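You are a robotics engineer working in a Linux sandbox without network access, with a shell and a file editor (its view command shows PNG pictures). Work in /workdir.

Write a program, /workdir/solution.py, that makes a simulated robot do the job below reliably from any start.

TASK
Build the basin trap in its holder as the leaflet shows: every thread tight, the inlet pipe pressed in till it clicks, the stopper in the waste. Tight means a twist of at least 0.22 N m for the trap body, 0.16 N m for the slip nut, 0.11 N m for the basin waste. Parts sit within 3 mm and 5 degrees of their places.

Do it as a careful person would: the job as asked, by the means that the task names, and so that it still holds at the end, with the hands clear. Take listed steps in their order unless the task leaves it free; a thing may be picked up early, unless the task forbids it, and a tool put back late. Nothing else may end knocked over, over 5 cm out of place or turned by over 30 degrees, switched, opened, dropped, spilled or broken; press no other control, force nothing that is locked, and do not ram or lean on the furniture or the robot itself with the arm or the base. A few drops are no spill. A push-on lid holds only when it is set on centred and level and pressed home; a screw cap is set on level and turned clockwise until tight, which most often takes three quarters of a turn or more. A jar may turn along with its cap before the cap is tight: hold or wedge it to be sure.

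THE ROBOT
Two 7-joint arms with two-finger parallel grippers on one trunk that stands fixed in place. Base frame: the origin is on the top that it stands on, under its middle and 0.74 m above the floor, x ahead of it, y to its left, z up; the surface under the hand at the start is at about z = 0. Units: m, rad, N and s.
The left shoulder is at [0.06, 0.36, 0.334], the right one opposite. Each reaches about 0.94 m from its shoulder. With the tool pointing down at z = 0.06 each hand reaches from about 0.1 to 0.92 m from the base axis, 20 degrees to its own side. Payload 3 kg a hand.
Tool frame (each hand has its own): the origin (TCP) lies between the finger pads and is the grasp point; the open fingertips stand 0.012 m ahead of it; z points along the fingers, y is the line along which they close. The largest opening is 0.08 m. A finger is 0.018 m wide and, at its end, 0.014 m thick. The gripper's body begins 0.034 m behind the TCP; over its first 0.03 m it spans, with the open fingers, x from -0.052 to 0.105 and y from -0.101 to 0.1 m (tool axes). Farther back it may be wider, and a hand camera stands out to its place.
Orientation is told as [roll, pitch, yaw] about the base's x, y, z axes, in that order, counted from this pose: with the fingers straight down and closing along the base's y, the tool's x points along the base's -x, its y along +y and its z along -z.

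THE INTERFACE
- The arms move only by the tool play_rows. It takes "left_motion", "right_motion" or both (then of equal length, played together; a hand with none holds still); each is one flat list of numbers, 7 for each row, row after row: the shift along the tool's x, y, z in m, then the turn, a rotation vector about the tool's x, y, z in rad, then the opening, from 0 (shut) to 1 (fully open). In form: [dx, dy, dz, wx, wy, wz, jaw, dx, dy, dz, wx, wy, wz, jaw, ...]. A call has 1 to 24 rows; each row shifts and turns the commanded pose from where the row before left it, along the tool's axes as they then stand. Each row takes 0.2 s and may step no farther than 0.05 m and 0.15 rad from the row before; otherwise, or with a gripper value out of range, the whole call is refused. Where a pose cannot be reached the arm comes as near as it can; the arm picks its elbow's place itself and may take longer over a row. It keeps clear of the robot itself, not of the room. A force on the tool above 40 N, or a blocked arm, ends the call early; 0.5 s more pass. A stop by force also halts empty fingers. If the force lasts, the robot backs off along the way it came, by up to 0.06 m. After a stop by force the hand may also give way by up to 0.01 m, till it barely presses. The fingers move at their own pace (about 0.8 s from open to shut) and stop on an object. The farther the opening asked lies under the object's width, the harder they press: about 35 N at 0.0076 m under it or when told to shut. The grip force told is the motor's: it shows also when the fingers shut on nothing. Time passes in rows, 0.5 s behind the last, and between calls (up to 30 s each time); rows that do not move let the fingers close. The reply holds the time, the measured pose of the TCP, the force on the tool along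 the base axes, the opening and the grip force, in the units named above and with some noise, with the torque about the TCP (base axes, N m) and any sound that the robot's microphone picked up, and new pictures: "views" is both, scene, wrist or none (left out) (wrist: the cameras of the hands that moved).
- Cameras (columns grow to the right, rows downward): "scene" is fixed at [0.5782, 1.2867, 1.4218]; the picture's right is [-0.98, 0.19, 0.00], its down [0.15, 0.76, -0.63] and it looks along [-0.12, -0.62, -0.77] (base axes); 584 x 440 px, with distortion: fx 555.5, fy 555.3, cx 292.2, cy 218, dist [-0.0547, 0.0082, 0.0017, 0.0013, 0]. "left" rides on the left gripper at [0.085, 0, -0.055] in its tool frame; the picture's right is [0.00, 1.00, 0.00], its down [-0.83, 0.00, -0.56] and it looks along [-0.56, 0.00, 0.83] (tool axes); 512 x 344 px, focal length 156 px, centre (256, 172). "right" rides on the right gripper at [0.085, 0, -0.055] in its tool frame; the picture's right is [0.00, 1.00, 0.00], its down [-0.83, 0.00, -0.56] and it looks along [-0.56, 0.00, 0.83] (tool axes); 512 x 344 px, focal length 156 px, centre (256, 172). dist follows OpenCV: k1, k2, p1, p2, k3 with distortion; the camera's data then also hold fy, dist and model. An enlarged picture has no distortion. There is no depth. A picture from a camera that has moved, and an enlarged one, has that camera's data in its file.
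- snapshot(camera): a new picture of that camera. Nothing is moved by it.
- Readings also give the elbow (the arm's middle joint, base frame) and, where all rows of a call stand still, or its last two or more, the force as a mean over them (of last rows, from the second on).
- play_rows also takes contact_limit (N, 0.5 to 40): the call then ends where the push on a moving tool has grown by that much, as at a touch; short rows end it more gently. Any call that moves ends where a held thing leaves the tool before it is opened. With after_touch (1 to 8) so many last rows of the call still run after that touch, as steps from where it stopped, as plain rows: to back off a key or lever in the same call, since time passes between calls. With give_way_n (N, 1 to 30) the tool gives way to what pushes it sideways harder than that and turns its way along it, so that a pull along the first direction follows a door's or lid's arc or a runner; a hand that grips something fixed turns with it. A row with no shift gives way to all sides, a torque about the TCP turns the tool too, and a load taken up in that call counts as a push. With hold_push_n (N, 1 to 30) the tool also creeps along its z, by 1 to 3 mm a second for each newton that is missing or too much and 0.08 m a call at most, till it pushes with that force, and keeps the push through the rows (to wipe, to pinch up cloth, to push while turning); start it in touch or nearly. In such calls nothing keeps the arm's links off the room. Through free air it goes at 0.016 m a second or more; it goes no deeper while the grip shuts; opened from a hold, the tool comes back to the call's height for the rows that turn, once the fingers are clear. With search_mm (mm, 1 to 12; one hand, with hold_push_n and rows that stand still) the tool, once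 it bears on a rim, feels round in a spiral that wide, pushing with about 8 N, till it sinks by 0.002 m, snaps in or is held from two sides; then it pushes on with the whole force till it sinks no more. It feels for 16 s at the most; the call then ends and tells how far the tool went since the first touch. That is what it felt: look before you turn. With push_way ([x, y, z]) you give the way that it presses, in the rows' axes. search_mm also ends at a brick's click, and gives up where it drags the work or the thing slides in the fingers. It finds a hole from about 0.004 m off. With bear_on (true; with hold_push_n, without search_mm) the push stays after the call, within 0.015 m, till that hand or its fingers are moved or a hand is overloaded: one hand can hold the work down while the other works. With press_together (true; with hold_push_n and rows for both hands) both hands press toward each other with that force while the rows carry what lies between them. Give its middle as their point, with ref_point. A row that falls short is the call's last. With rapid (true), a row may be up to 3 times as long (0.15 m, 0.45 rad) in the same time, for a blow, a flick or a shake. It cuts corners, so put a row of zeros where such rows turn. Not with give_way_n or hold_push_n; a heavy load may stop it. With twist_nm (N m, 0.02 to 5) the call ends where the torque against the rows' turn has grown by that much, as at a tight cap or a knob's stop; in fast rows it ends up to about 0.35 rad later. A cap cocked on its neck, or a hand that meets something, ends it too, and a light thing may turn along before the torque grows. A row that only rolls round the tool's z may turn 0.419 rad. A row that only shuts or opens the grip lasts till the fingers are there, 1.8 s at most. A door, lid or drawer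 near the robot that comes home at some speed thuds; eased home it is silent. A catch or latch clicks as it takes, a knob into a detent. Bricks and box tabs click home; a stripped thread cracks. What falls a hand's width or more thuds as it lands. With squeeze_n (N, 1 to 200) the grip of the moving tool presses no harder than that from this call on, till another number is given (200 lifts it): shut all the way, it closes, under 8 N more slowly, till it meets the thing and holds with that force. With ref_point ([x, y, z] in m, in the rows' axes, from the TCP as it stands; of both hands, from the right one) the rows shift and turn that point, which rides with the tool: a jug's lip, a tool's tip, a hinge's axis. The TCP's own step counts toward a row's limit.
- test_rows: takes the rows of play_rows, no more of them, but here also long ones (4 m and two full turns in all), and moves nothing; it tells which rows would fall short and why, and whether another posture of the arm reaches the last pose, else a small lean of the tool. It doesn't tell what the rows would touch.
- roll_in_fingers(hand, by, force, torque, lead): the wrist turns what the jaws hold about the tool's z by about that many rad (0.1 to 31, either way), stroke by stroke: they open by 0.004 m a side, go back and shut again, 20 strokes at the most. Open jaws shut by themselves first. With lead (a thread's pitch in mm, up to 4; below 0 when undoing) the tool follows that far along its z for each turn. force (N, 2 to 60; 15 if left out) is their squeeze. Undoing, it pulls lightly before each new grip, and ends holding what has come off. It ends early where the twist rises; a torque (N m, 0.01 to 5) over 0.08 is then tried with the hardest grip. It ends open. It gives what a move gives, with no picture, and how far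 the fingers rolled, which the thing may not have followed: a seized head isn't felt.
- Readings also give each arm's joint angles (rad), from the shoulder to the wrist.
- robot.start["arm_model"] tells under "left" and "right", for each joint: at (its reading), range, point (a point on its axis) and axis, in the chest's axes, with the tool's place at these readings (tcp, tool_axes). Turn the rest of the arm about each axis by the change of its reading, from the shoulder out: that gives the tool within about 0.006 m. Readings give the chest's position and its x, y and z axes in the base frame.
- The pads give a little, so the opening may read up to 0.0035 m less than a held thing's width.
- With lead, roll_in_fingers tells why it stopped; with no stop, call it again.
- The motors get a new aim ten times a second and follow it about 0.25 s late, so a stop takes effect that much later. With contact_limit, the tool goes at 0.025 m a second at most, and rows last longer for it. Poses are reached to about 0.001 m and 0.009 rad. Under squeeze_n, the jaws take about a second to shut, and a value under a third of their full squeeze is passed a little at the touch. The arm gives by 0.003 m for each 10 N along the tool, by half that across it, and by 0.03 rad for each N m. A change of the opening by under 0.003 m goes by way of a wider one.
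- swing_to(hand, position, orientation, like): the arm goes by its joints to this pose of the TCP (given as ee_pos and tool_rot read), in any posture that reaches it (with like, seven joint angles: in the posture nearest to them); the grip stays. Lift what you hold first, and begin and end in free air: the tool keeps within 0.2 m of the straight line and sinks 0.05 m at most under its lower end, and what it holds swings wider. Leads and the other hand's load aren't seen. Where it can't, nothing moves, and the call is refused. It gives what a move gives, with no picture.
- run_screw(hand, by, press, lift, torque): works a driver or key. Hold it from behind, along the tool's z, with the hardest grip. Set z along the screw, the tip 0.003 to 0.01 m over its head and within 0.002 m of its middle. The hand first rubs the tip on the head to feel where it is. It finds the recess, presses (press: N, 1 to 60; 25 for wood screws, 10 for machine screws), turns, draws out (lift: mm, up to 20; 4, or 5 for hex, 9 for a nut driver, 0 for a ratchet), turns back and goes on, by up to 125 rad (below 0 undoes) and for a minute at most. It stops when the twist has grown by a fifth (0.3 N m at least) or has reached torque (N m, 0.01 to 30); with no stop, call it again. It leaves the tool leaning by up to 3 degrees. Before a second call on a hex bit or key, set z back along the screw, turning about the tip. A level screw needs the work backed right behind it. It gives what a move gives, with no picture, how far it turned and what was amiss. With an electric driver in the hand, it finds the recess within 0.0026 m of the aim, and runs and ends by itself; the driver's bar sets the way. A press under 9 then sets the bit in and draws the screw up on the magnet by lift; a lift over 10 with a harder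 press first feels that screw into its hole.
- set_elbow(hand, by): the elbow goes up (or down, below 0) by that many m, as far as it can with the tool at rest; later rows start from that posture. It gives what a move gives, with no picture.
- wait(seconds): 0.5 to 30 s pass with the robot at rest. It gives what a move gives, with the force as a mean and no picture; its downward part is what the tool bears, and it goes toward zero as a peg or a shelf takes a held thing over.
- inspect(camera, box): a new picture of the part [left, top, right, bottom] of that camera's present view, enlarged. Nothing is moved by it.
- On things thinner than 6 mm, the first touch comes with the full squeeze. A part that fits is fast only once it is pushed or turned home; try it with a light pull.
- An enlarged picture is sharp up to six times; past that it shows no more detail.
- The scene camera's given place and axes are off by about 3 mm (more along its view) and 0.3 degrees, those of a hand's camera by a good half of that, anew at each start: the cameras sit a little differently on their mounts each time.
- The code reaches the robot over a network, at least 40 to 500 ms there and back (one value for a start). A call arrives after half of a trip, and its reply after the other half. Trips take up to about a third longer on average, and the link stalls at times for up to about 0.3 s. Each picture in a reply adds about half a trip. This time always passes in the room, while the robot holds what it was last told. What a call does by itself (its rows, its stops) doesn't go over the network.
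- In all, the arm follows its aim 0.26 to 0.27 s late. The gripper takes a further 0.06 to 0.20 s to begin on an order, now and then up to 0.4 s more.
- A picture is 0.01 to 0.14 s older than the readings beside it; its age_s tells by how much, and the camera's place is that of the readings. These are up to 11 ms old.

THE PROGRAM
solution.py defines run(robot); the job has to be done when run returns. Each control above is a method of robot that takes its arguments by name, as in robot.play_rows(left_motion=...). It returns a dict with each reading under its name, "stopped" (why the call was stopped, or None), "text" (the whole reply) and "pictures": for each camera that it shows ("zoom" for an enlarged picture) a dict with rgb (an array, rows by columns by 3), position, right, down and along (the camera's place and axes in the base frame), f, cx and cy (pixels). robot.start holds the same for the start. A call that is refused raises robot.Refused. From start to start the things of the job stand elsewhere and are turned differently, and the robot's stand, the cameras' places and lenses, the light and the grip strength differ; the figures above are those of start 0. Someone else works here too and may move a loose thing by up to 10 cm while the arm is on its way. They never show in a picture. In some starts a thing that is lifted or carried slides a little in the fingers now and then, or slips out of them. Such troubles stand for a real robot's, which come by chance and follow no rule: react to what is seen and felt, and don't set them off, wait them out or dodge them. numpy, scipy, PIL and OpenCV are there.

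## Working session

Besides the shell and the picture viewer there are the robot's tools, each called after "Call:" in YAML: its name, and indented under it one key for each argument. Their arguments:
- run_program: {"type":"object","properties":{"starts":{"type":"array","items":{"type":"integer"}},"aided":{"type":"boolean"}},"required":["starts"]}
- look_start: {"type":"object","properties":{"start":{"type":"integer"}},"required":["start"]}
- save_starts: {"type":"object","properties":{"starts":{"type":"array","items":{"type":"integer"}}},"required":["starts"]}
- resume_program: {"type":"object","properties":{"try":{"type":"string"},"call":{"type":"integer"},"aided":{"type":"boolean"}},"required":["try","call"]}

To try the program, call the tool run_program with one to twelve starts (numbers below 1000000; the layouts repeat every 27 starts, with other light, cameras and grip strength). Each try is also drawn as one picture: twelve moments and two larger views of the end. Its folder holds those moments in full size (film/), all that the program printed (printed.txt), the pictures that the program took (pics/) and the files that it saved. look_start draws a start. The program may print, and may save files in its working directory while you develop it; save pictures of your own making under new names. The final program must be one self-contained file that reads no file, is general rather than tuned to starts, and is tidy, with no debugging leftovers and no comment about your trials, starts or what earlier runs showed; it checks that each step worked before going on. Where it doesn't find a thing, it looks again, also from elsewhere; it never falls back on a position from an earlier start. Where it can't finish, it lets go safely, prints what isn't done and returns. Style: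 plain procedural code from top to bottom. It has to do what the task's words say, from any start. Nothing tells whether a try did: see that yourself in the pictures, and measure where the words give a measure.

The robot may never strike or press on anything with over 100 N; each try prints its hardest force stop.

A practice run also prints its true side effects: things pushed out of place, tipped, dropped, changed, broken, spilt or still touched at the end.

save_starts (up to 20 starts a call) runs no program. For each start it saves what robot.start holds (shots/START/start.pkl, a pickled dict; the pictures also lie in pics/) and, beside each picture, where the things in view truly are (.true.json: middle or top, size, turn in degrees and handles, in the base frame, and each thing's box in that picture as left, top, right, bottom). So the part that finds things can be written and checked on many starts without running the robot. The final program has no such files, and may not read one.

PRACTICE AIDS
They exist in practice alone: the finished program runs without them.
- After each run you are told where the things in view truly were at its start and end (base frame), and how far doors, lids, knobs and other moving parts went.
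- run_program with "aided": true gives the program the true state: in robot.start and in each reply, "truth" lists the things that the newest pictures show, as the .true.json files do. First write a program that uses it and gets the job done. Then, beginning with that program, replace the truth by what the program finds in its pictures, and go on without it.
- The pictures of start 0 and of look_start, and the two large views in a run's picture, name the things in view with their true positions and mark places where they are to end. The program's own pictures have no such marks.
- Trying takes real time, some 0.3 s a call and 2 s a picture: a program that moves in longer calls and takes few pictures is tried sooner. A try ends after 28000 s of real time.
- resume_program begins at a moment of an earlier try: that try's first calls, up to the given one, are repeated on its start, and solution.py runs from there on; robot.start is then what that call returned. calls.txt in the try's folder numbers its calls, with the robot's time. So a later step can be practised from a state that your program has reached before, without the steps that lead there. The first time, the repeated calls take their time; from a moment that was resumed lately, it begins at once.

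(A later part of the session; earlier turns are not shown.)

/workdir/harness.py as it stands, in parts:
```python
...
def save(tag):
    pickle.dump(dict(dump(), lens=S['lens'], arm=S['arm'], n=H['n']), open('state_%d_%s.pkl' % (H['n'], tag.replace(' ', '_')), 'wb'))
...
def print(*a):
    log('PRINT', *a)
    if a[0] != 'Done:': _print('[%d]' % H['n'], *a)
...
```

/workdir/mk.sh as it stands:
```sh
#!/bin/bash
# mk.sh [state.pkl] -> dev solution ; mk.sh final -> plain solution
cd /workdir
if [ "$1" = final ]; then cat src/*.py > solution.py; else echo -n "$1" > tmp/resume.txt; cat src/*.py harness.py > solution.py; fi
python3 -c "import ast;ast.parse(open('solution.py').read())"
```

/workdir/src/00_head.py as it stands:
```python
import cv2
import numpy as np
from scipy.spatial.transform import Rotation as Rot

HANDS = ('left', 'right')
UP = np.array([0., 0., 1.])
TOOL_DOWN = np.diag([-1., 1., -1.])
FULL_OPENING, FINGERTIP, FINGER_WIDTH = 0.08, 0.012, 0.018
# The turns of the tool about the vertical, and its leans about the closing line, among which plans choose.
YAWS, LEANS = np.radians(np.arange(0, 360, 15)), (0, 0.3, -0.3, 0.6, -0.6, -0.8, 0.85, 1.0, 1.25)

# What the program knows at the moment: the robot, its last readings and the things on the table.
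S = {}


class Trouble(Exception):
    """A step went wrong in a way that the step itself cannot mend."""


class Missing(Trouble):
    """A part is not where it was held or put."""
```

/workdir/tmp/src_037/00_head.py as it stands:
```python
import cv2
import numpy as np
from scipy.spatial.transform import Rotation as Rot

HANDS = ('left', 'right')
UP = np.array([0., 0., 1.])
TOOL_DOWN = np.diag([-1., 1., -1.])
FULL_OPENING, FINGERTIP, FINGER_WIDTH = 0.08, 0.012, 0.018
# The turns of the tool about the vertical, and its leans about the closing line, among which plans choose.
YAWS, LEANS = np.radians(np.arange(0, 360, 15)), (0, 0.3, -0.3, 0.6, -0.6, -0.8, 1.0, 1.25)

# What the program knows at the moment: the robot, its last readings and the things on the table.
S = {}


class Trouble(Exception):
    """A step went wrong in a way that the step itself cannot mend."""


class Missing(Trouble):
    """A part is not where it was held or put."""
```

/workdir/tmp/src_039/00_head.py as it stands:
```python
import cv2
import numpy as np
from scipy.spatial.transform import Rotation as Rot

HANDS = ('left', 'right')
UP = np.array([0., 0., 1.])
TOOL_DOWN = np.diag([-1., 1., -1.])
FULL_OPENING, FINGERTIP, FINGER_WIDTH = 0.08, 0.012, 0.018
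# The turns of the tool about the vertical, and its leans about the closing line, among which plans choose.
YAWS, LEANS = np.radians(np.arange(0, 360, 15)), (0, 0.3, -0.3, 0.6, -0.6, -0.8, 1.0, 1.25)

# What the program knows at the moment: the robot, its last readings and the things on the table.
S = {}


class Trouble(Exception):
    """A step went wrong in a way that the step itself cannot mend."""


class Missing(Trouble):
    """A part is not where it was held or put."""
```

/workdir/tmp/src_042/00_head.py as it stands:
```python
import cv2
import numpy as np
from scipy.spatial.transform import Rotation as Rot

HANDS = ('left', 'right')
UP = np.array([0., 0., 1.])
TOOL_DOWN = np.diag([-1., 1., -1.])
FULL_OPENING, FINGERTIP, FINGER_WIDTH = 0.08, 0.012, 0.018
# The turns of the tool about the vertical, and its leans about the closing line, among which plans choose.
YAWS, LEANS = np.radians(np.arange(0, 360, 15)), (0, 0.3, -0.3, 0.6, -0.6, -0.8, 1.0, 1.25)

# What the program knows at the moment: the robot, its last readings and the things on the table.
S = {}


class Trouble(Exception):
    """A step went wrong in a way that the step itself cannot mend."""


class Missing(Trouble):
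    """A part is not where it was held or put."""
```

```bash
cd /workdir; ls runs/047_start43 | head; cut -c1-220 runs/047_start43/log.txt | sed -n 1,95p
```

```text
calls.txt
film
film.png
log.txt
pics
printed.txt
solution.py
state_338_tighten_waste_.pkl
state_406_build_in_waste_stopper.pkl
state_449_put_on_waste_stopper.pkl
== tighten_waste
339 t=711.5 swing_to l   -> [0.4314 0.043  0.3249] op=0.0797 F=[0.0, 0.0, -0.2]   
340 t=713.3 swing_to l   -> [0.4406 0.1827 0.2513] op=0.0797 F=[-0.2, 0.6, -0.4]   
341 t=715.5 swing_to l   -> [0.3763 0.1133 0.1599] op=0.0797 F=[0.2, -0.8, -0.2]   
342 t=716.6 wait r {'seconds': 0.5}  -> [ 0.2987 -0.3835  0.5704] op=0.0515 F=[0.5, 0.0, -0.6]   
343 t=718.1 play_rows l  x2 d=[0. 0. 0.] w=0.00 jaw=0.060 -> [0.3763 0.1135 0.1598] op=0.0600 F=[0.6, 0.0, 0.3]   
344 t=720.7 play_rows l {'contact_limit': 6} x2 d=[-0.2 -0.2 50.2] w=0.00 jaw=0.060 -> [0.3502 0.0698 0.1582] op=0.0600 F=[-0.2, -0.6, 0.0]   
345 t=721.8 play_rows l {'contact_limit': 6} x1 d=[ 1.8  0.6 12.3] w=0.00 jaw=0.060 -> [0.3443 0.0591 0.1549] op=0.0600 F=[0.0, 0.1, 0.3]   
346 t=722.7 play_rows l {'contact_limit': 6} x1 d=[-0.6  0.3  6.9] w=0.00 jaw=0.060 -> [0.3421 0.0533 0.1551] op=0.0600 F=[-0.3, -0.1, -0.7]   
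347 t=724.2 play_rows l {'squeeze_n': 30} x2 d=[0. 0. 0.] w=0.00 jaw=0.000 -> [0.3421 0.0534 0.155 ] op=0.0305 F=[-0.2, 0.1, 0.4]   
348 t=725.9 swing_to r   -> [ 0.4307 -0.1866  0.4407] op=0.0515 F=[0.4, -0.3, -1.0]   
349 t=727.6 swing_to r   -> [0.3403 0.0495 0.2564] op=0.0515 F=[0.3, 0.0, 0.0]   
350 t=728.7 wait r {'seconds': 0.5}  -> [0.3403 0.0494 0.2564] op=0.0515 F=[0.0, -0.5, 0.1]   
351 t=730.1 play_rows r  x2 d=[0. 0. 0.] w=0.00 jaw=0.080 -> [0.3403 0.0494 0.2564] op=0.0795 F=[-0.7, 0.6, -0.7]   
352 t=-1.0 inspect r {'box': [186, 125, 327, 221]}  pic#1   
   yaws {'cup': -153.0, 'body': -175.0, 'nut': 104.0, 'pipe': 53.0, 'waste': -19.0}
   fit basin waste q=0.76 foot [0.3395 0.05   0.1759] moved [-0.3 -0.2 -0.1] tilt=0.007 err_mm=[-0.5 -0.  -0.1] 
   on_trap basin waste 0.0031331067904695996
353 t=732.3 play_rows r {'contact_limit': 6} x1 d=[-0.3  0.8 24.5] w=-0.00 jaw=0.080 -> [0.3401 0.0502 0.2316] op=0.0795 F=[-1.2, 0.8, 0.6]   
354 t=733.4 play_rows r {'contact_limit': 6} x1 d=[ 0.3  0.3 12.7] w=-0.00 jaw=0.080 -> [0.3392 0.0499 0.2191] op=0.0795 F=[-0.6, -0.1, -0.2]   
355 t=734.4 play_rows r {'contact_limit': 6} x1 d=[-0.4 -0.4  7.2] w=0.01 jaw=0.080 -> [0.3394 0.0502 0.2119] op=0.0795 F=[0.4, -0.1, -0.5]   
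356 t=735.8 play_rows r  x4 d=[0. 0. 0.] w=-0.55 jaw=0.080 -> [0.3398 0.0499 0.2108] op=0.0795 F=[0.3, 0.3, -0.2]   
357 t=737.8 play_rows r {'squeeze_n': 30} x2 d=[0. 0. 0.] w=0.00 jaw=0.000 -> [0.3399 0.0498 0.2108] op=0.0570 F=[0.5, -0.9, 0.3]   
358 t=743.5 play_rows r {'twist_nm': 0.2} x22 d=[0. 0. 0.] w=1.10 jaw=0.000 -> [0.3402 0.0495 0.2107] op=0.0570 F=[0.0, 1.0, -2.2]   
359 t=745.5 play_rows r  x2 d=[0. 0. 0.] w=0.00 jaw=0.069 -> [0.3402 0.0496 0.2111] op=0.0686 F=[0.1, -0.4, -0.2]   
360 t=747.8 play_rows r  x8 d=[0. 0. 0.] w=-1.10 jaw=0.069 -> [0.3394 0.0497 0.211 ] op=0.0686 F=[-0.7, -0.4, -0.2]   
361 t=749.7 play_rows r {'squeeze_n': 30} x2 d=[0. 0. 0.] w=0.00 jaw=0.000 -> [0.3397 0.0496 0.211 ] op=0.0574 F=[0.1, 0.9, 0.1]   
362 t=754.8 play_rows r {'twist_nm': 0.2} x22 d=[0. 0. 0.] w=1.10 jaw=0.000 -> [0.3402 0.0495 0.2106] op=0.0574 F=[-0.1, 0.0, -0.2]   
363 t=756.5 play_rows r  x2 d=[0. 0. 0.] w=0.00 jaw=0.069 -> [0.3401 0.0494 0.2115] op=0.0694 F=[-0.4, -0.2, -0.3]   
364 t=758.8 play_rows r  x8 d=[0. 0. 0.] w=-1.10 jaw=0.069 -> [0.3401 0.0493 0.211 ] op=0.0694 F=[0.3, -0.2, 0.1]   
365 t=760.2 play_rows r {'squeeze_n': 30} x2 d=[0. 0. 0.] w=0.00 jaw=0.000 -> [0.3399 0.0495 0.2111] op=0.0578 F=[-0.6, 0.1, 0.3]   
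366 t=765.2 play_rows r {'twist_nm': 0.2} x22 d=[0. 0. 0.] w=1.10 jaw=0.000 -> [0.3401 0.0494 0.211 ] op=0.0578 F=[-0.8, -0.1, -0.5]   
367 t=766.5 play_rows r  x2 d=[0. 0. 0.] w=0.00 jaw=0.069 -> [0.3402 0.0494 0.2111] op=0.0687 F=[-0.1, -0.4, 0.6]   
368 t=768.7 play_rows r  x8 d=[0. 0. 0.] w=-1.10 jaw=0.069 -> [0.3402 0.0494 0.2111] op=0.0687 F=[0.6, -0.4, 1.7]   
369 t=769.9 play_rows r {'squeeze_n': 30} x2 d=[0. 0. 0.] w=0.00 jaw=0.000 -> [0.3397 0.0499 0.211 ] op=0.0577 F=[-0.2, -0.2, 0.9]   
370 t=775.0 play_rows r {'twist_nm': 0.2} x22 d=[0. 0. 0.] w=1.10 jaw=0.000 -> [0.34   0.05   0.2105] op=0.0577 F=[1.8, -1.3, -0.5]   
371 t=776.2 play_rows r  x2 d=[0. 0. 0.] w=0.00 jaw=0.069 -> [0.3399 0.0501 0.2105] op=0.0689 F=[-0.1, 0.3, 0.3]   
372 t=778.4 play_rows r  x8 d=[0. 0. 0.] w=-1.10 jaw=0.069 -> [0.3401 0.0489 0.2123] op=0.0689 F=[0.2, 0.9, -0.3]   
373 t=780.2 play_rows r {'squeeze_n': 30} x2 d=[0. 0. 0.] w=0.00 jaw=0.000 -> [0.3399 0.0489 0.2122] op=0.0578 F=[-0.1, 0.2, -0.2]   
374 t=785.2 play_rows r {'twist_nm': 0.2} x22 d=[0. 0. 0.] w=1.10 jaw=0.000 -> [0.3397 0.0492 0.2118] op=0.0578 F=[0.3, -0.3, 0.5]   
375 t=786.6 play_rows r  x2 d=[0. 0. 0.] w=0.00 jaw=0.069 -> [0.3397 0.0492 0.2118] op=0.0686 F=[0.0, -0.5, 0.6]   
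376 t=788.8 play_rows r  x8 d=[0. 0. 0.] w=-1.10 jaw=0.069 -> [0.3403 0.0497 0.211 ] op=0.0686 F=[0.7, -0.2, 0.2]   
377 t=790.6 play_rows r {'squeeze_n': 30} x2 d=[0. 0. 0.] w=0.00 jaw=0.000 -> [0.3399 0.0498 0.2111] op=0.0576 F=[-0.2, -0.5, 0.4]   
378 t=795.6 play_rows r {'twist_nm': 0.2} x22 d=[0. 0. 0.] w=1.10 jaw=0.000 -> [0.3401 0.0497 0.2107] op=0.0576 F=[0.8, -0.4, 0.2]   
379 t=796.9 play_rows r  x2 d=[0. 0. 0.] w=0.00 jaw=0.069 -> [0.3401 0.0495 0.2119] op=0.0693 F=[0.0, 0.4, 0.3]   
380 t=799.1 play_rows r  x8 d=[0. 0. 0.] w=-1.10 jaw=0.069 -> [0.3396 0.0497 0.2109] op=0.0693 F=[0.2, -0.4, -0.1]   
381 t=800.8 play_rows r {'squeeze_n': 30} x2 d=[0. 0. 0.] w=0.00 jaw=0.000 -> [0.3396 0.0498 0.2108] op=0.0574 F=[-0.2, -0.5, -0.5]   
382 t=806.6 play_rows r {'twist_nm': 0.2} x22 d=[0. 0. 0.] w=1.10 jaw=0.000 -> [0.3405 0.0503 0.211 ] op=0.0571 F=[-0.4, -1.0, -0.8]   
383 t=808.6 play_rows r  x2 d=[0. 0. 0.] w=0.00 jaw=0.069 -> [0.3402 0.0497 0.2118] op=0.0691 F=[0.6, 0.5, -0.2]   
384 t=810.9 play_rows r  x8 d=[0. 0. 0.] w=-1.10 jaw=0.069 -> [0.3398 0.0493 0.2118] op=0.0691 F=[-1.1, 0.5, -0.2]   
385 t=812.6 play_rows r {'squeeze_n': 30} x2 d=[0. 0. 0.] w=0.00 jaw=0.000 -> [0.3399 0.0494 0.2118] op=0.0563 F=[-0.3, 1.3, 0.4]   
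386 t=816.6 play_rows r {'twist_nm': 0.2} x22 d=[0. 0. 0.] w=1.10 jaw=0.000 -> [0.3403 0.0496 0.2115] op=0.0561 F=[-0.3, -0.7, -0.1] STOP stopped in row 17 (right hand): the torque grew by the amount asked; the commanded
PROBE at stop [0.06, -0.03, -0.12]
387 t=817.7 play_rows r {'squeeze_n': 60} x2 d=[0. 0. 0.] w=0.00 jaw=0.000 -> [0.3403 0.0495 0.2115] op=0.0561 F=[0.1, 0.9, -0.4]   
388 t=819.3 play_rows r  x5 d=[0. 0. 0.] w=0.00 jaw=0.000 -> [0.3403 0.0495 0.2115] op=0.0561 F=[0.4, -0.2, 0.4]   
389 t=820.9 play_rows r  x5 d=[0. 0. 0.] w=0.01 jaw=0.000 -> [0.3402 0.0496 0.2115] op=0.0561 F=[0.1, -1.2, -1.0]   
390 t=822.6 play_rows r  x5 d=[0. 0. 0.] w=0.01 jaw=0.000 -> [0.3402 0.0496 0.2115] op=0.0561 F=[0.1, -0.2, 1.0]   
391 t=824.2 play_rows r  x5 d=[0. 0. 0.] w=0.01 jaw=0.000 -> [0.3402 0.0496 0.2115] op=0.0561 F=[0.0, -0.2, -0.1]   
392 t=825.9 play_rows r  x5 d=[0. 0. 0.] w=0.01 jaw=0.000 -> [0.3399 0.0492 0.2115] op=0.0561 F=[0.5, 0.3, -0.8]   
393 t=827.5 play_rows r  x5 d=[0. 0. 0.] w=0.01 jaw=0.000 -> [0.34   0.0493 0.2115] op=0.0561 F=[0.9, -0.2, 0.0]   
394 t=829.1 play_rows r  x5 d=[0. 0. 0.] w=0.01 jaw=0.000 -> [0.34   0.0494 0.2115] op=0.0561 F=[0.5, -0.8, 0.4]   
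395 t=830.8 play_rows r  x5 d=[0. 0. 0.] w=0.01 jaw=0.000 -> [0.3403 0.0494 0.2115] op=0.0561 F=[-0.8, 0.1, 0.4]   
396 t=833.2 play_rows r  x5 d=[0. 0. 0.] w=0.01 jaw=0.000 -> [0.3403 0.0494 0.2116] op=0.0561 F=[-0.1, -0.6, 0.0]   
397 t=834.8 play_rows r  x5 d=[0. 0. 0.] w=0.01 jaw=0.000 -> [0.3407 0.0492 0.2117] op=0.0561 F=[-2.2, 2.2, -0.5]   
398 t=836.4 play_rows r  x5 d=[0. 0. 0.] w=0.01 jaw=0.000 -> [0.3404 0.0495 0.2117] op=0.0561 F=[-1.4, 0.1, 0.4]   
399 t=838.1 play_rows r  x5 d=[0. 0. 0.] w=0.01 jaw=0.000 -> [0.3404 0.0496 0.2117] op=0.0561 F=[0.3, 0.7, -0.8]   
PROBE -0.002:-0.08 0.007:0.10 0.019:0.17 0.031:0.22 0.052:0.24 0.062:0.23 0.076:0.23 0.094:0.28 0.106:0.20 0.124:0.30 0.136:0.34 0.152:0.44
400 t=839.8 play_rows r  x2 d=[0. 0. 0.] w=0.00 jaw=0.068 -> [0.34   0.0492 0.2129] op=0.0678 F=[-0.7, -0.2, -1.1]   
401 t=842.1 play_rows r  x2 d=[0. 0. 0.] w=0.00 jaw=0.069 -> [0.34   0.0491 0.2118] op=0.0692 F=[-0.2, 0.9, 0.1]   
402 t=843.5 play_rows r  x2 d=[0. 0. 0.] w=0.00 jaw=0.080 -> [0.34   0.0491 0.2117] op=0.0799 F=[-0.9, -0.6, 0.5]   
403 t=844.6 play_rows r  x2 d=[ -0.6   0.5 -41.2] w=0.00 jaw=0.080 -> [0.3403 0.0496 0.2536] op=0.0799 F=[-0.1, 0.4, -0.6]   
404 t=845.8 play_rows l  x2 d=[0. 0. 0.] w=0.00 jaw=0.060 -> [0.3419 0.0533 0.1551] op=0.0596 F=[0.6, 0.2, 0.9]   
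405 t=847.0 play_rows l  x3 d=[ -0.3  -0.9 -69.5] w=0.00 jaw=0.060 -> [0.3758 0.1154 0.16  ] op=0.0596 F=[-0.5, -0.6, 0.1]   
406 t=-1.0 inspect r {'box': [185, 125, 328, 222]}  pic#2   
   yaws {'cup': -153.0, 'body': -175.0, 'nut': 104.0, 'pipe': 50.0, 'waste': -155.0}
   fit basin waste q=0.77 foot [0.3405 0.051  0.1721] moved [-0.6  0.   0.6] tilt=0.004 err_mm=[ 0.5  1.  -0.9] 
   on_trap basin waste -0.0007707414359130829
== build_in waste stopper
   grasp waste stopper right cost=8.14 angles [0.    0.6   1.309] q [1.36 0.49 0.01 2.26 0.03 0.99 0.03]
407 t=857.0 swing_to l   -> [0.4616 0.4115 0.176 ] op=0.0596 F=[-0.1, 0.1, -0.5]   
408 t=859.5 swing_to l   -> [0.3259 0.7245 0.2314] op=0.0596 F=[0.8, 0.1, -0.7]   
409 t=861.2 swing_to l   -> [-0.0064  0.8732  0.3455] op=0.0596 F=[0.8, -0.8, 0.0]   
410 t=862.3 wait r {'seconds': 0.5}  -> [0.3404 0.0496 0.2533] op=0.0799 F=[0.5, -0.4, -1.3]   
411 t=864.2 swing_to r   -> [0.1798 0.1799 0.3451] op=0.0799 F=[0.7, 0.7, -0.7]   
412 t=865.7 swing_to r   -> [0.1403 0.0464 0.0765] op=0.0799 F=[0.4, 0.8, 0.8]   
413 t=866.8 wait r {'seconds': 0.5}  -> [0.1404 0.0468 0.0769] op=0.0799 F=[-0.5, 0.4, 0.8]   
414 t=868.3 play_rows r  x2 d=[0. 0. 0.] w=0.00 jaw=0.038 -> [0.1404 0.0466 0.0761] op=0.0382 F=[0.3, 0.2, 0.9]   
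415 t=-1.0 inspect r {'box': [204, 163, 309, 234]}  pic#3   
   yaws {'cup': -153.0, 'body': -175.0, 'nut': 104.0, 'pipe': 50.0, 'waste': -155.0}
   fit waste stopper q=0.76 foot [0.134  0.0309 0.    ] moved [ 0.1 -0.3  0. ] tilt=0.000 err_mm=[-0.   0.9  0. ] 
416 t=870.3 play_rows r {'contact_limit': 6} x1 d=[-6.2  2.1 28.5] w=0.00 jaw=0.038 -> [0.1359 0.037  0.0494] op=0.0382 F=[-0.3, 1.1, 0.1]   
417 t=871.5 play_rows r {'contact_limit': 6} x1 d=[-3.6  0.3 12.9] w=-0.00 jaw=0.038 -> [0.1344 0.0322 0.0363] op=0.0382 F=[0.5, -0.1, 0.3]   
418 t=872.4 play_rows r {'contact_limit': 6} x1 d=[-2.4  0.1  6. ] w=0.01 jaw=0.038 -> [0.1339 0.0315 0.03  ] op=0.0382 F=[0.5, 0.6, -0.2]   
419 t=873.9 play_rows r {'squeeze_n': 25} x2 d=[0. 0. 0.] w=0.00 jaw=0.000 -> [0.1339 0.0312 0.0295] op=0.0129 F=[-0.2, 0.1, -0.6]   
420 t=875.1 play_rows r  x2 d=[ 20.5  -0.4 -54.5] w=0.00 jaw=0.000 -> [0.1375 0.044  0.0866] op=0.0129 F=[-0.7, 0.7, 0.0]   
```

View /workdir/runs/047_start43/film.png

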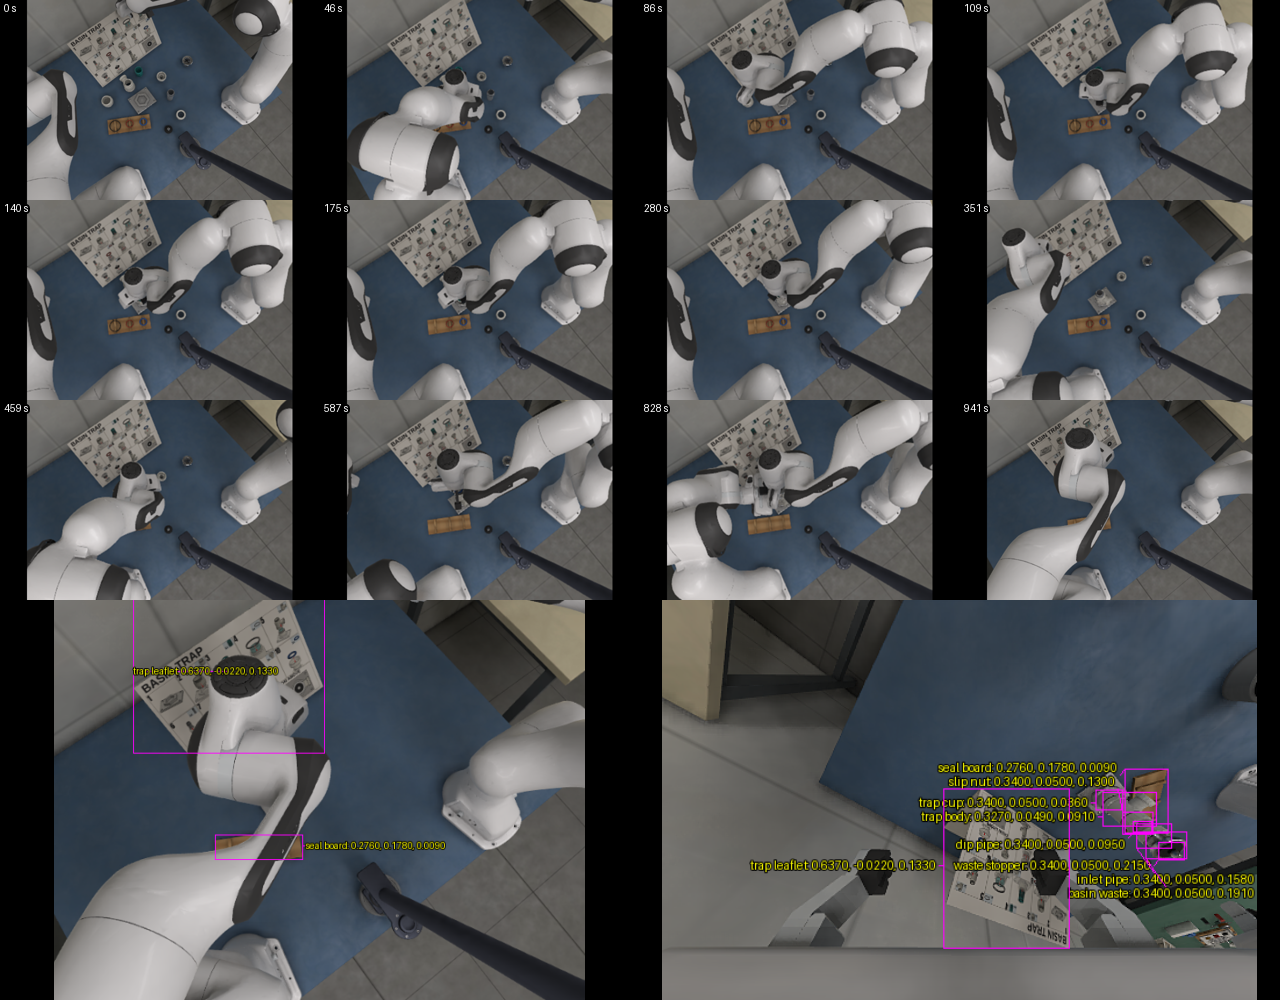

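```bash
cd /workdir; head -5 runs/047_start43/calls.txt; awk '/== put_on . *.*trap body/{f=1} /== build_in dip pipe/{f=0} f' runs/046_start43/log.txt | cut -c1-200 | grep -v "x5 d=" ; paste <(cut -c1-40 runs/046_start43/calls.txt) <(cut -c1-40 runs/047_start43/calls.txt) | grep roll_in; ls runs/047_start43/pics | head -20; ls runs/047_start43/film
```

```text
1 1.9 s play_rows
2 4.9 s play_rows
3 7.9 s play_rows
4 8.0 s snapshot
5 8.2 s inspect
== put_on right trap body
128 t=-1.0 inspect r {'box': [144, 118, 369, 269]}  pic#28   
   fit trap body q=0.81 foot [0.4428 0.0595 0.0554] moved [ 0.1 -0.1 -0.3] tilt=0.001 err_mm=[-0.7 -0.5 -0.6] 
   turn trap body q=0.74 yaw=3.2 true 4.0
129 t=196.5 swing_to r   -> [0.4344 0.0659 0.2363] op=0.0394 F=[1.1, -0.1, -0.9]   
130 t=198.5 swing_to r   -> [0.3396 0.0499 0.175 ] op=0.0394 F=[-0.4, 0.7, -0.1]   
131 t=199.6 wait r {'seconds': 0.5}  -> [0.3398 0.0499 0.1748] op=0.0394 F=[0.1, 0.2, -1.1]   
132 t=-1.0 inspect r {'box': [161, 131, 354, 260]}  pic#29   
   fit trap body q=0.82 foot [0.3387 0.0503 0.0974] moved [-0.4 -0.  -0.1] tilt=0.002 err_mm=[-1.   0.2 -0.6] 
   turn trap body q=0.71 yaw=-76.0 true -76.0
   fit hair catcher q=0.32 foot [0.3404 0.0515 0.0239] moved [-1.   0.1  0. ] tilt=0.011 err_mm=[-0.6  0.5  0.9] 
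133 t=201.5 play_rows r  x1 d=[-23.5  -1.6  -3.4] w=0.00 jaw=0.000 -> [0.3181 0.0589 0.1786] op=0.0394 F=[0.4, 0.4, -1.4]   
134 t=-1.0 inspect r {'box': [144, 107, 372, 260]}  pic#30   
   fit trap body q=0.80 foot [0.318  0.0592 0.1008] moved [ 0.  -0.2 -0.4] tilt=0.013 err_mm=[-0.7  0.1 -0.2] 
   turn trap body q=0.73 yaw=-76.3 true -76.0
   fit hair catcher q=0.66 foot [0.3412 0.0513 0.0239] moved [-0.2 -0.   0. ] tilt=0.010 err_mm=[0.2 0.3 0.9] 
135 t=204.3 play_rows r {'contact_limit': 6} x1 d=[24.6 -0.3 16.1] w=-0.00 jaw=0.000 -> [0.3415 0.0514 0.1626] op=0.0394 F=[0.0, 0.6, -0.5]   
136 t=205.2 play_rows r {'contact_limit': 6} x1 d=[0.1 0.4 6.9] w=-0.00 jaw=0.000 -> [0.3408 0.0504 0.1559] op=0.0394 F=[0.0, 0.0, -1.1]   
137 t=206.3 play_rows r  x2 d=[ 0.3 -0.4  0.1] w=0.00 jaw=0.000 -> [0.3422 0.0502 0.156 ] op=0.0394 F=[0.5, -0.2, -0.2]   
138 t=207.3 play_rows r  x2 d=[-0.6 -0.3  0.2] w=0.00 jaw=0.000 -> [0.3419 0.0513 0.155 ] op=0.0394 F=[0.7, -0.1, -1.5]   
139 t=208.8 play_rows r {'contact_limit': 5} x4 d=[ 0.   0.1 15.4] w=0.00 jaw=0.000 -> [0.3421 0.0516 0.1407] op=0.0394 F=[-0.1, 0.2, -0.4]   
140 t=210.6 play_rows r {'hold_push_n': 4} x6 d=[0. 0. 0.] w=0.00 jaw=0.000 -> [0.3418 0.0513 0.1362] op=0.0394 F=[-1.2, -2.2, 5.6]   
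== secure right trap body
141 t=217.6 roll_in_fingers r {'by': 1.5, 'force': 25, 'torque': 0.31, 'lead': 2.4}  -> [0.3426 0.052  0.1334] op=0.0604 F=[-0.3, -0.2, -0.5]   rolled 1.501
   TEXT fingers rolled: 1.501 | strokes: 2
142 t=219.0 play_rows r  x4 d=[ 0.8  0.7 -0. ] w=-0.46 jaw=0.060 -> [0.3416 0.0511 0.1332] op=0.0604 F=[0.0, 0.5, 0.3]   
143 t=248.5 roll_in_fingers r {'by': 6.283, 'force': 25, 'torque': 0.31, 'lead': 2.4}  -> [0.3409 0.0512 0.1301] op=0.0600 F=[0.6, -0.4, 0.0]   rolled 6.283
   TEXT fingers rolled: 6.283 | strokes: 4
144 t=249.3 play_rows r  x1 d=[ 0.1 -0.9  0. ] w=-0.09 jaw=0.060 -> [0.3416 0.0507 0.1303] op=0.0600 F=[-0.1, 0.3, 0.3]   
145 t=277.3 roll_in_fingers r {'by': 6.283, 'force': 25, 'torque': 0.31, 'lead': 2.4}  -> [0.3408 0.0494 0.1286] op=0.0605 F=[0.1, -0.4, 0.1] STOP the twist at the wrist rose to the torque asked for  
   TEXT fingers rolled: 4.922 | strokes: 4 | stopped: the twist at the wrist rose to the torque asked for
146 t=278.8 play_rows r {'squeeze_n': 60} x2 d=[0. 0. 0.] w=0.00 jaw=0.000 -> [0.3408 0.0494 0.1286] op=0.0394 F=[-0.8, -0.4, 0.2]   
PROBE 0.000:-0.03 0.014:0.02 0.031:0.02 0.046:0.00 0.053:0.34 0.065:0.38 0.082:0.32 0.094:0.31 0.112:0.32 0.128:0.30 0.142:0.31 0.159:0.27
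159 t=299.6 play_rows r  x2 d=[0. 0. 0.] w=0.00 jaw=0.051 -> [0.3399 0.05   0.1284] op=0.0512 F=[-1.0, -0.1, 0.1]   
160 t=300.4 play_rows r  x1 d=[-2.3  0.2 -0. ] w=0.00 jaw=0.051 -> [0.3421 0.051  0.1283] op=0.0512 F=[-0.5, 0.4, 0.9]   
161 t=301.8 play_rows r  x2 d=[0. 0. 0.] w=0.00 jaw=0.064 -> [0.342  0.0509 0.1283] op=0.0646 F=[-0.1, -0.6, -0.5]   
162 t=302.9 play_rows r  x2 d=[ -0.2   0.  -44.1] w=0.00 jaw=0.064 -> [0.3414 0.0513 0.173 ] op=0.0646 F=[0.4, 0.2, -0.1]   
163 t=-1.0 inspect r {'box': [158, 97, 358, 231]}  pic#31   
   yaws {'cup': -153.0, 'body': -90.0, 'nut': -168.0, 'pipe': -139.0, 'waste': -113.0}
   fit trap body q=0.73 foot [0.3394 0.0502 0.0533] moved [-0.1 -0.  -0.2] tilt=0.001 err_mm=[-0.6 -0.3 -0.7] 
   turn trap body q=0.78 yaw=-90.4 true -90.0
   on_trap trap body -0.0006474843922716723
PRINT Done: trap body
141 217.6 s roll_in_fingers	141 217.8 s roll_in_fingers
143 248.5 s roll_in_fingers	143 248.7 s roll_in_fingers
145 277.3 s roll_in_fingers	145 279.6 s roll_in_fingers
239 425.9 s roll_in_fingers	239 425.6 s roll_in_fingers
241 460.0 s roll_in_fingers	241 459.4 s roll_in_fingers
243 500.7 s roll_in_fingers	243 500.6 s roll_in_fingers
331 634.9 s roll_in_fingers	331 636.9 s roll_in_fingers
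333 667.2 s roll_in_fingers	333 669.4 s roll_in_fingers
335 699.6 s roll_in_fingers	335 701.8 s roll_in_fingers
455 993.2 s roll_in_fingers	455 934.4 s play_rows
457 1026.3 s roll_in_fingers	457 937.2 s play_rows
459 1058.8 s roll_in_fingers	459 939.7 s play_rows
396_zoom.json
396_zoom.png
453_zoom.json
453_zoom.png
462_zoom.json
462_zoom.png
469_zoom.json
469_zoom.png
474_zoom.json
474_zoom.png
492_zoom.json
492_zoom.png
502_zoom.json
502_zoom.png
509_zoom.json
509_zoom.png
00_0s.png
01_46s.png
02_86s.png
03_109s.png
04_140s.png
05_175s.png
06_280s.png
07_351s.png
08_459s.png
09_587s.png
10_828s.png
11_941s.png
```

```bash
cd /workdir; python3 - <<'E'
from PIL import Image
import glob
fs=sorted(glob.glob('runs/047_start43/film/*'))[6:11]+sorted(glob.glob('runs/046_start43/film/*'))[5:10]
print(fs)
ims=[Image.open(f).convert('RGB') for f in fs]
print(ims[0].size)
W=Image.new('RGB',(5*360,2*360))
for i,im in enumerate(ims):
    w,h=im.size
    c=im.crop((int(w*0.43)-60,int(h*0.5)-60,int(w*0.43)+60,int(h*0.5)+60)).resize((360,360),Image.LANCZOS)
    W.paste(c,((i%5)*360,(i//5)*360))
W.save('tmp/a.png')
E
paste <(cut -c1-40 runs/046_start43/calls.txt) <(cut -c1-40 runs/047_start43/calls.txt) | sed -n '140,165p;236,262p'; grep -n "yaws" runs/046_start43/log.txt | cut -c1-130 | head -20
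```

```text
['runs/047_start43/film/06_280s.png', 'runs/047_start43/film/07_351s.png', 'runs/047_start43/film/08_459s.png', 'runs/047_start43/film/09_587s.png', 'runs/047_start43/film/10_828s.png', 'runs/046_start43/film/05_277s.png', 'runs/046_start43/film/06_384s.png', 'runs/046_start43/film/07_557s.png', 'runs/046_start43/film/08_785s.png', 'runs/046_start43/film/09_926s.png']
(640, 400)
140 210.6 s play_rows	140 210.8 s play_rows
141 217.6 s roll_in_fingers	141 217.8 s roll_in_fingers
142 219.0 s play_rows	142 219.2 s play_rows
143 248.5 s roll_in_fingers	143 248.7 s roll_in_fingers
144 249.3 s play_rows	144 250.0 s play_rows
145 277.3 s roll_in_fingers	145 279.6 s roll_in_fingers
146 278.8 s play_rows	146 280.9 s play_rows
147 280.4 s play_rows	147 282.6 s play_rows
148 282.0 s play_rows	148 284.2 s play_rows
149 283.6 s play_rows	149 285.8 s play_rows
150 285.3 s play_rows	150 287.5 s play_rows
151 286.9 s play_rows	151 289.1 s play_rows
152 288.5 s play_rows	152 290.7 s play_rows
153 290.2 s play_rows	153 292.4 s play_rows
154 291.8 s play_rows	154 294.0 s play_rows
155 293.4 s play_rows	155 295.6 s play_rows
156 295.1 s play_rows	156 297.2 s play_rows
157 296.7 s play_rows	157 298.9 s play_rows
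158 298.3 s play_rows	158 300.5 s play_rows
159 299.6 s play_rows	159 301.7 s play_rows
160 300.4 s play_rows	160 302.7 s play_rows
161 301.8 s play_rows	161 303.9 s play_rows
162 302.9 s play_rows	162 305.0 s play_rows
163 303.0 s inspect	163 305.1 s inspect
164 308.3 s swing_to	164 310.1 s swing_to
165 310.0 s swing_to	165 311.9 s swing_to
236 415.4 s play_rows	236 415.1 s play_rows
237 417.1 s play_rows	237 416.8 s play_rows
238 418.9 s play_rows	238 418.6 s play_rows
239 425.9 s roll_in_fingers	239 425.6 s roll_in_fingers
240 429.1 s play_rows	240 428.8 s play_rows
241 460.0 s roll_in_fingers	241 459.4 s roll_in_fingers
242 463.6 s play_rows	242 463.1 s play_rows
243 500.7 s roll_in_fingers	243 500.6 s roll_in_fingers
244 502.7 s play_rows	244 502.5 s play_rows
245 504.3 s play_rows	245 504.1 s play_rows
246 505.9 s play_rows	246 505.8 s play_rows
247 507.6 s play_rows	247 507.4 s play_rows
248 509.2 s play_rows	248 509.0 s play_rows
249 510.9 s play_rows	249 510.7 s play_rows
250 512.5 s play_rows	250 512.3 s play_rows
251 514.1 s play_rows	251 513.9 s play_rows
252 515.5 s play_rows	252 515.1 s play_rows
253 516.4 s play_rows	253 516.0 s play_rows
254 517.6 s play_rows	254 517.2 s play_rows
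255 518.6 s play_rows	255 518.2 s play_rows
256 518.7 s inspect	256 518.4 s inspect
257 522.9 s swing_to	257 523.7 s swing_to
258 524.3 s swing_to	258 525.0 s swing_to
259 526.2 s swing_to	259 526.8 s swing_to
260 528.0 s swing_to	260 528.7 s swing_to
261 529.1 s wait	261 529.8 s wait
262 530.2 s play_rows	262 530.8 s play_rows
231:   yaws {'cup': -153.0, 'body': -90.0, 'nut': -168.0, 'pipe': -139.0, 'waste': -113.0}
247:   yaws {'cup': -153.0, 'body': -90.0, 'nut': -168.0, 'pipe': -139.0, 'waste': -113.0}
259:   yaws {'cup': -153.0, 'body': -90.0, 'nut': -168.0, 'pipe': -139.0, 'waste': -113.0}
271:   yaws {'cup': -152.0, 'body': -89.0, 'nut': -168.0, 'pipe': -139.0, 'waste': -113.0}
286:   yaws {'cup': -152.0, 'body': -89.0, 'nut': -168.0, 'pipe': -139.0, 'waste': -113.0}
298:   yaws {'cup': -152.0, 'body': -89.0, 'nut': -168.0, 'pipe': -139.0, 'waste': -113.0}
312:   yaws {'cup': -152.0, 'body': -89.0, 'nut': -168.0, 'pipe': -139.0, 'waste': -113.0}
325:   yaws {'cup': -152.0, 'body': -89.0, 'nut': -168.0, 'pipe': -139.0, 'waste': -113.0}
337:   yaws {'cup': -152.0, 'body': -89.0, 'nut': -63.0, 'pipe': -139.0, 'waste': -113.0}
367:   yaws {'cup': -153.0, 'body': -93.0, 'nut': 113.0, 'pipe': -139.0, 'waste': -113.0}
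380:   yaws {'cup': -153.0, 'body': -93.0, 'nut': 113.0, 'pipe': -139.0, 'waste': -113.0}
392:   yaws {'cup': -153.0, 'body': -93.0, 'nut': 113.0, 'pipe': -124.0, 'waste': -113.0}
404:   yaws {'cup': -153.0, 'body': -93.0, 'nut': 113.0, 'pipe': -124.0, 'waste': -113.0}
419:   yaws {'cup': -153.0, 'body': -93.0, 'nut': 113.0, 'pipe': -124.0, 'waste': -113.0}
432:   yaws {'cup': -153.0, 'body': -93.0, 'nut': 113.0, 'pipe': -124.0, 'waste': -113.0}
444:   yaws {'cup': -153.0, 'body': -93.0, 'nut': 113.0, 'pipe': -124.0, 'waste': -113.0}
458:   yaws {'cup': -153.0, 'body': -93.0, 'nut': 113.0, 'pipe': -124.0, 'waste': -113.0}
470:   yaws {'cup': -153.0, 'body': -93.0, 'nut': 113.0, 'pipe': -124.0, 'waste': -143.0}
506:   yaws {'cup': -153.0, 'body': -93.0, 'nut': 113.0, 'pipe': 138.0, 'waste': -19.0}
618:   yaws {'cup': -150.0, 'body': -90.0, 'nut': 117.0, 'pipe': 134.0, 'waste': 15.0}
```

View /workdir/tmp/a.png

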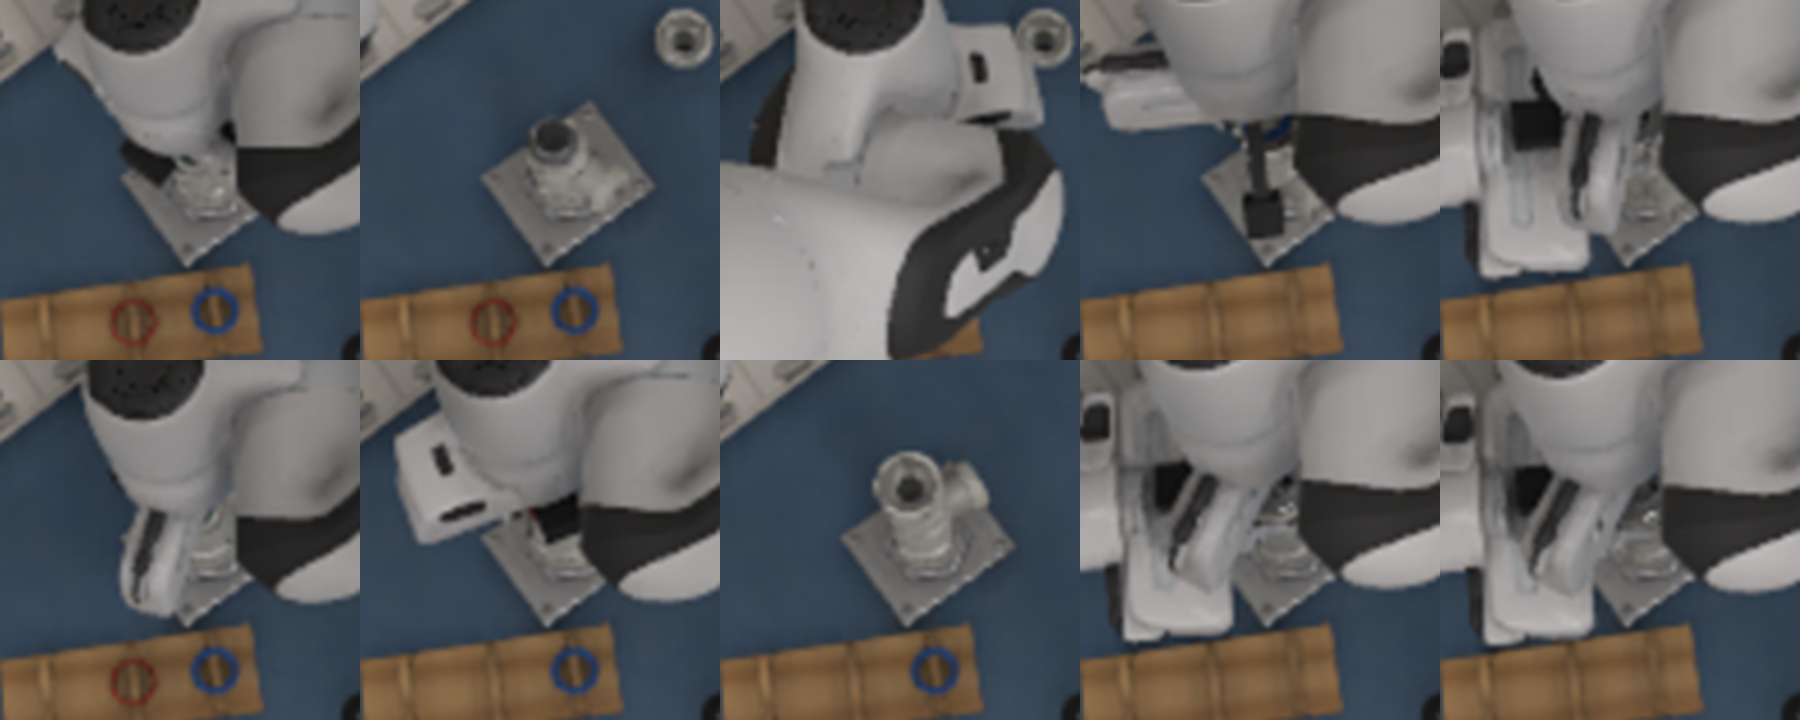

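```bash
cd /workdir; echo none > tmp/probe.txt; ./mk.sh final; awk 'length>120{print FILENAME": "FNR": "length}' solution.py; python3 -m pyflakes solution.py 2>&1 | head; python3 - <<'E'
import ast,re,collections
src=open('/workdir/solution.py').read()
t=ast.parse(src)
names=collections.Counter(n.id for n in ast.walk(t) if isinstance(n,ast.Name) and isinstance(n.ctx,ast.Load))
for n in t.body:
    if isinstance(n,(ast.FunctionDef,ast.ClassDef)) and not names[n.name]: print('unused def',n.name)
    if isinstance(n,ast.Assign):
        for x in ast.walk(n.targets[0]):
            if isinstance(x,ast.Name) and not names[x.id]: print('unused const',x.id)
for f in ast.walk(t):
    if isinstance(f,ast.FunctionDef):
        loads={n.id for n in ast.walk(f) if isinstance(n,ast.Name) and isinstance(n.ctx,ast.Load)}
        st={n.id for n in ast.walk(f) if isinstance(n,ast.Name) and isinstance(n.ctx,ast.Store)}|{a.arg for a in f.args.args}
        u=st-loads-{'_'}
        if u: print(f.name,'unused',u)
keys=collections.Counter(re.findall(r"S\['([a-z ]+)'\]",src)); print(keys)
E
grep -n -iE "start [0-9]|trial|debug|open\(|pickle|truth" solution.py; head -3 solution.py; cat src/*.py mock.py > tmp/m.py; (OMP_NUM_THREADS=1 python3 tmp/m.py 5 2>&1 | tail -3) & (OMP_NUM_THREADS=1 python3 tmp/m.py 16 2>&1 | tail -3); wait
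```

```text
python3.13: No module named pyflakes
Counter({'things': 39, 'held': 25, 'holder': 15, 'built': 15, 'hold': 15, 'now': 12, 'hand': 11, 'fallen': 10, 'arm': 8, 'table': 8, 'board': 8, 'load': 7, 'solids': 7, 'last seen': 7, 'ready': 5, 'sounds': 4, 'jaw': 4, 'mount error': 4, 'random': 3, 'barred': 3, 'robot': 3, 'basin waste': 3, 'lens': 2, 'balance': 2, 'socket': 2, 'dip pipe': 1})
import cv2
import numpy as np
from scipy.spatial.transform import Rotation as Rot
5 t=541 cpu=35  l1.0 l0.9 l3.6 l1.1 l0.9 r3.4 r0.9 r0.7 r1.0 l1.0 [l195 1.7] r1.2 []
16 t=554 cpu=36  r1.1 r1.2 r3.0 r1.0 l0.9 r2.9 l4.6 l0.7 r1.0 l1.1 [l240 2.1] l2.6 ['no truth slip nut', 'no truth waste stopper']
```

```bash
cd /workdir; python3 - <<'E'
p='/workdir/src/00_head.py'
s=open(p).read()
s='''"""Build the basin trap in its holder, part by part in the leaflet's order.

The hand cameras find the parts on the table and measure each one again before it is gripped, in the fingers and on
the trap. Threads are turned to a set twist, and the inlet pipe is pressed till it clicks. Units: m, rad, N.
"""
'''+s
open(p,'w').write(s)
E
./mk.sh final; head -9 solution.py; cp solution.py tmp/final_048.py
```

```text
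"""Build the basin trap in its holder, part by part in the leaflet's order.

The hand cameras find the parts on the table and measure each one again before it is gripped, in the fingers and on
the trap. Threads are turned to a set twist, and the inlet pipe is pressed till it clicks. Units: m, rad, N.
"""
import cv2
import numpy as np
from scipy.spatial.transform import Rotation as Rot
```

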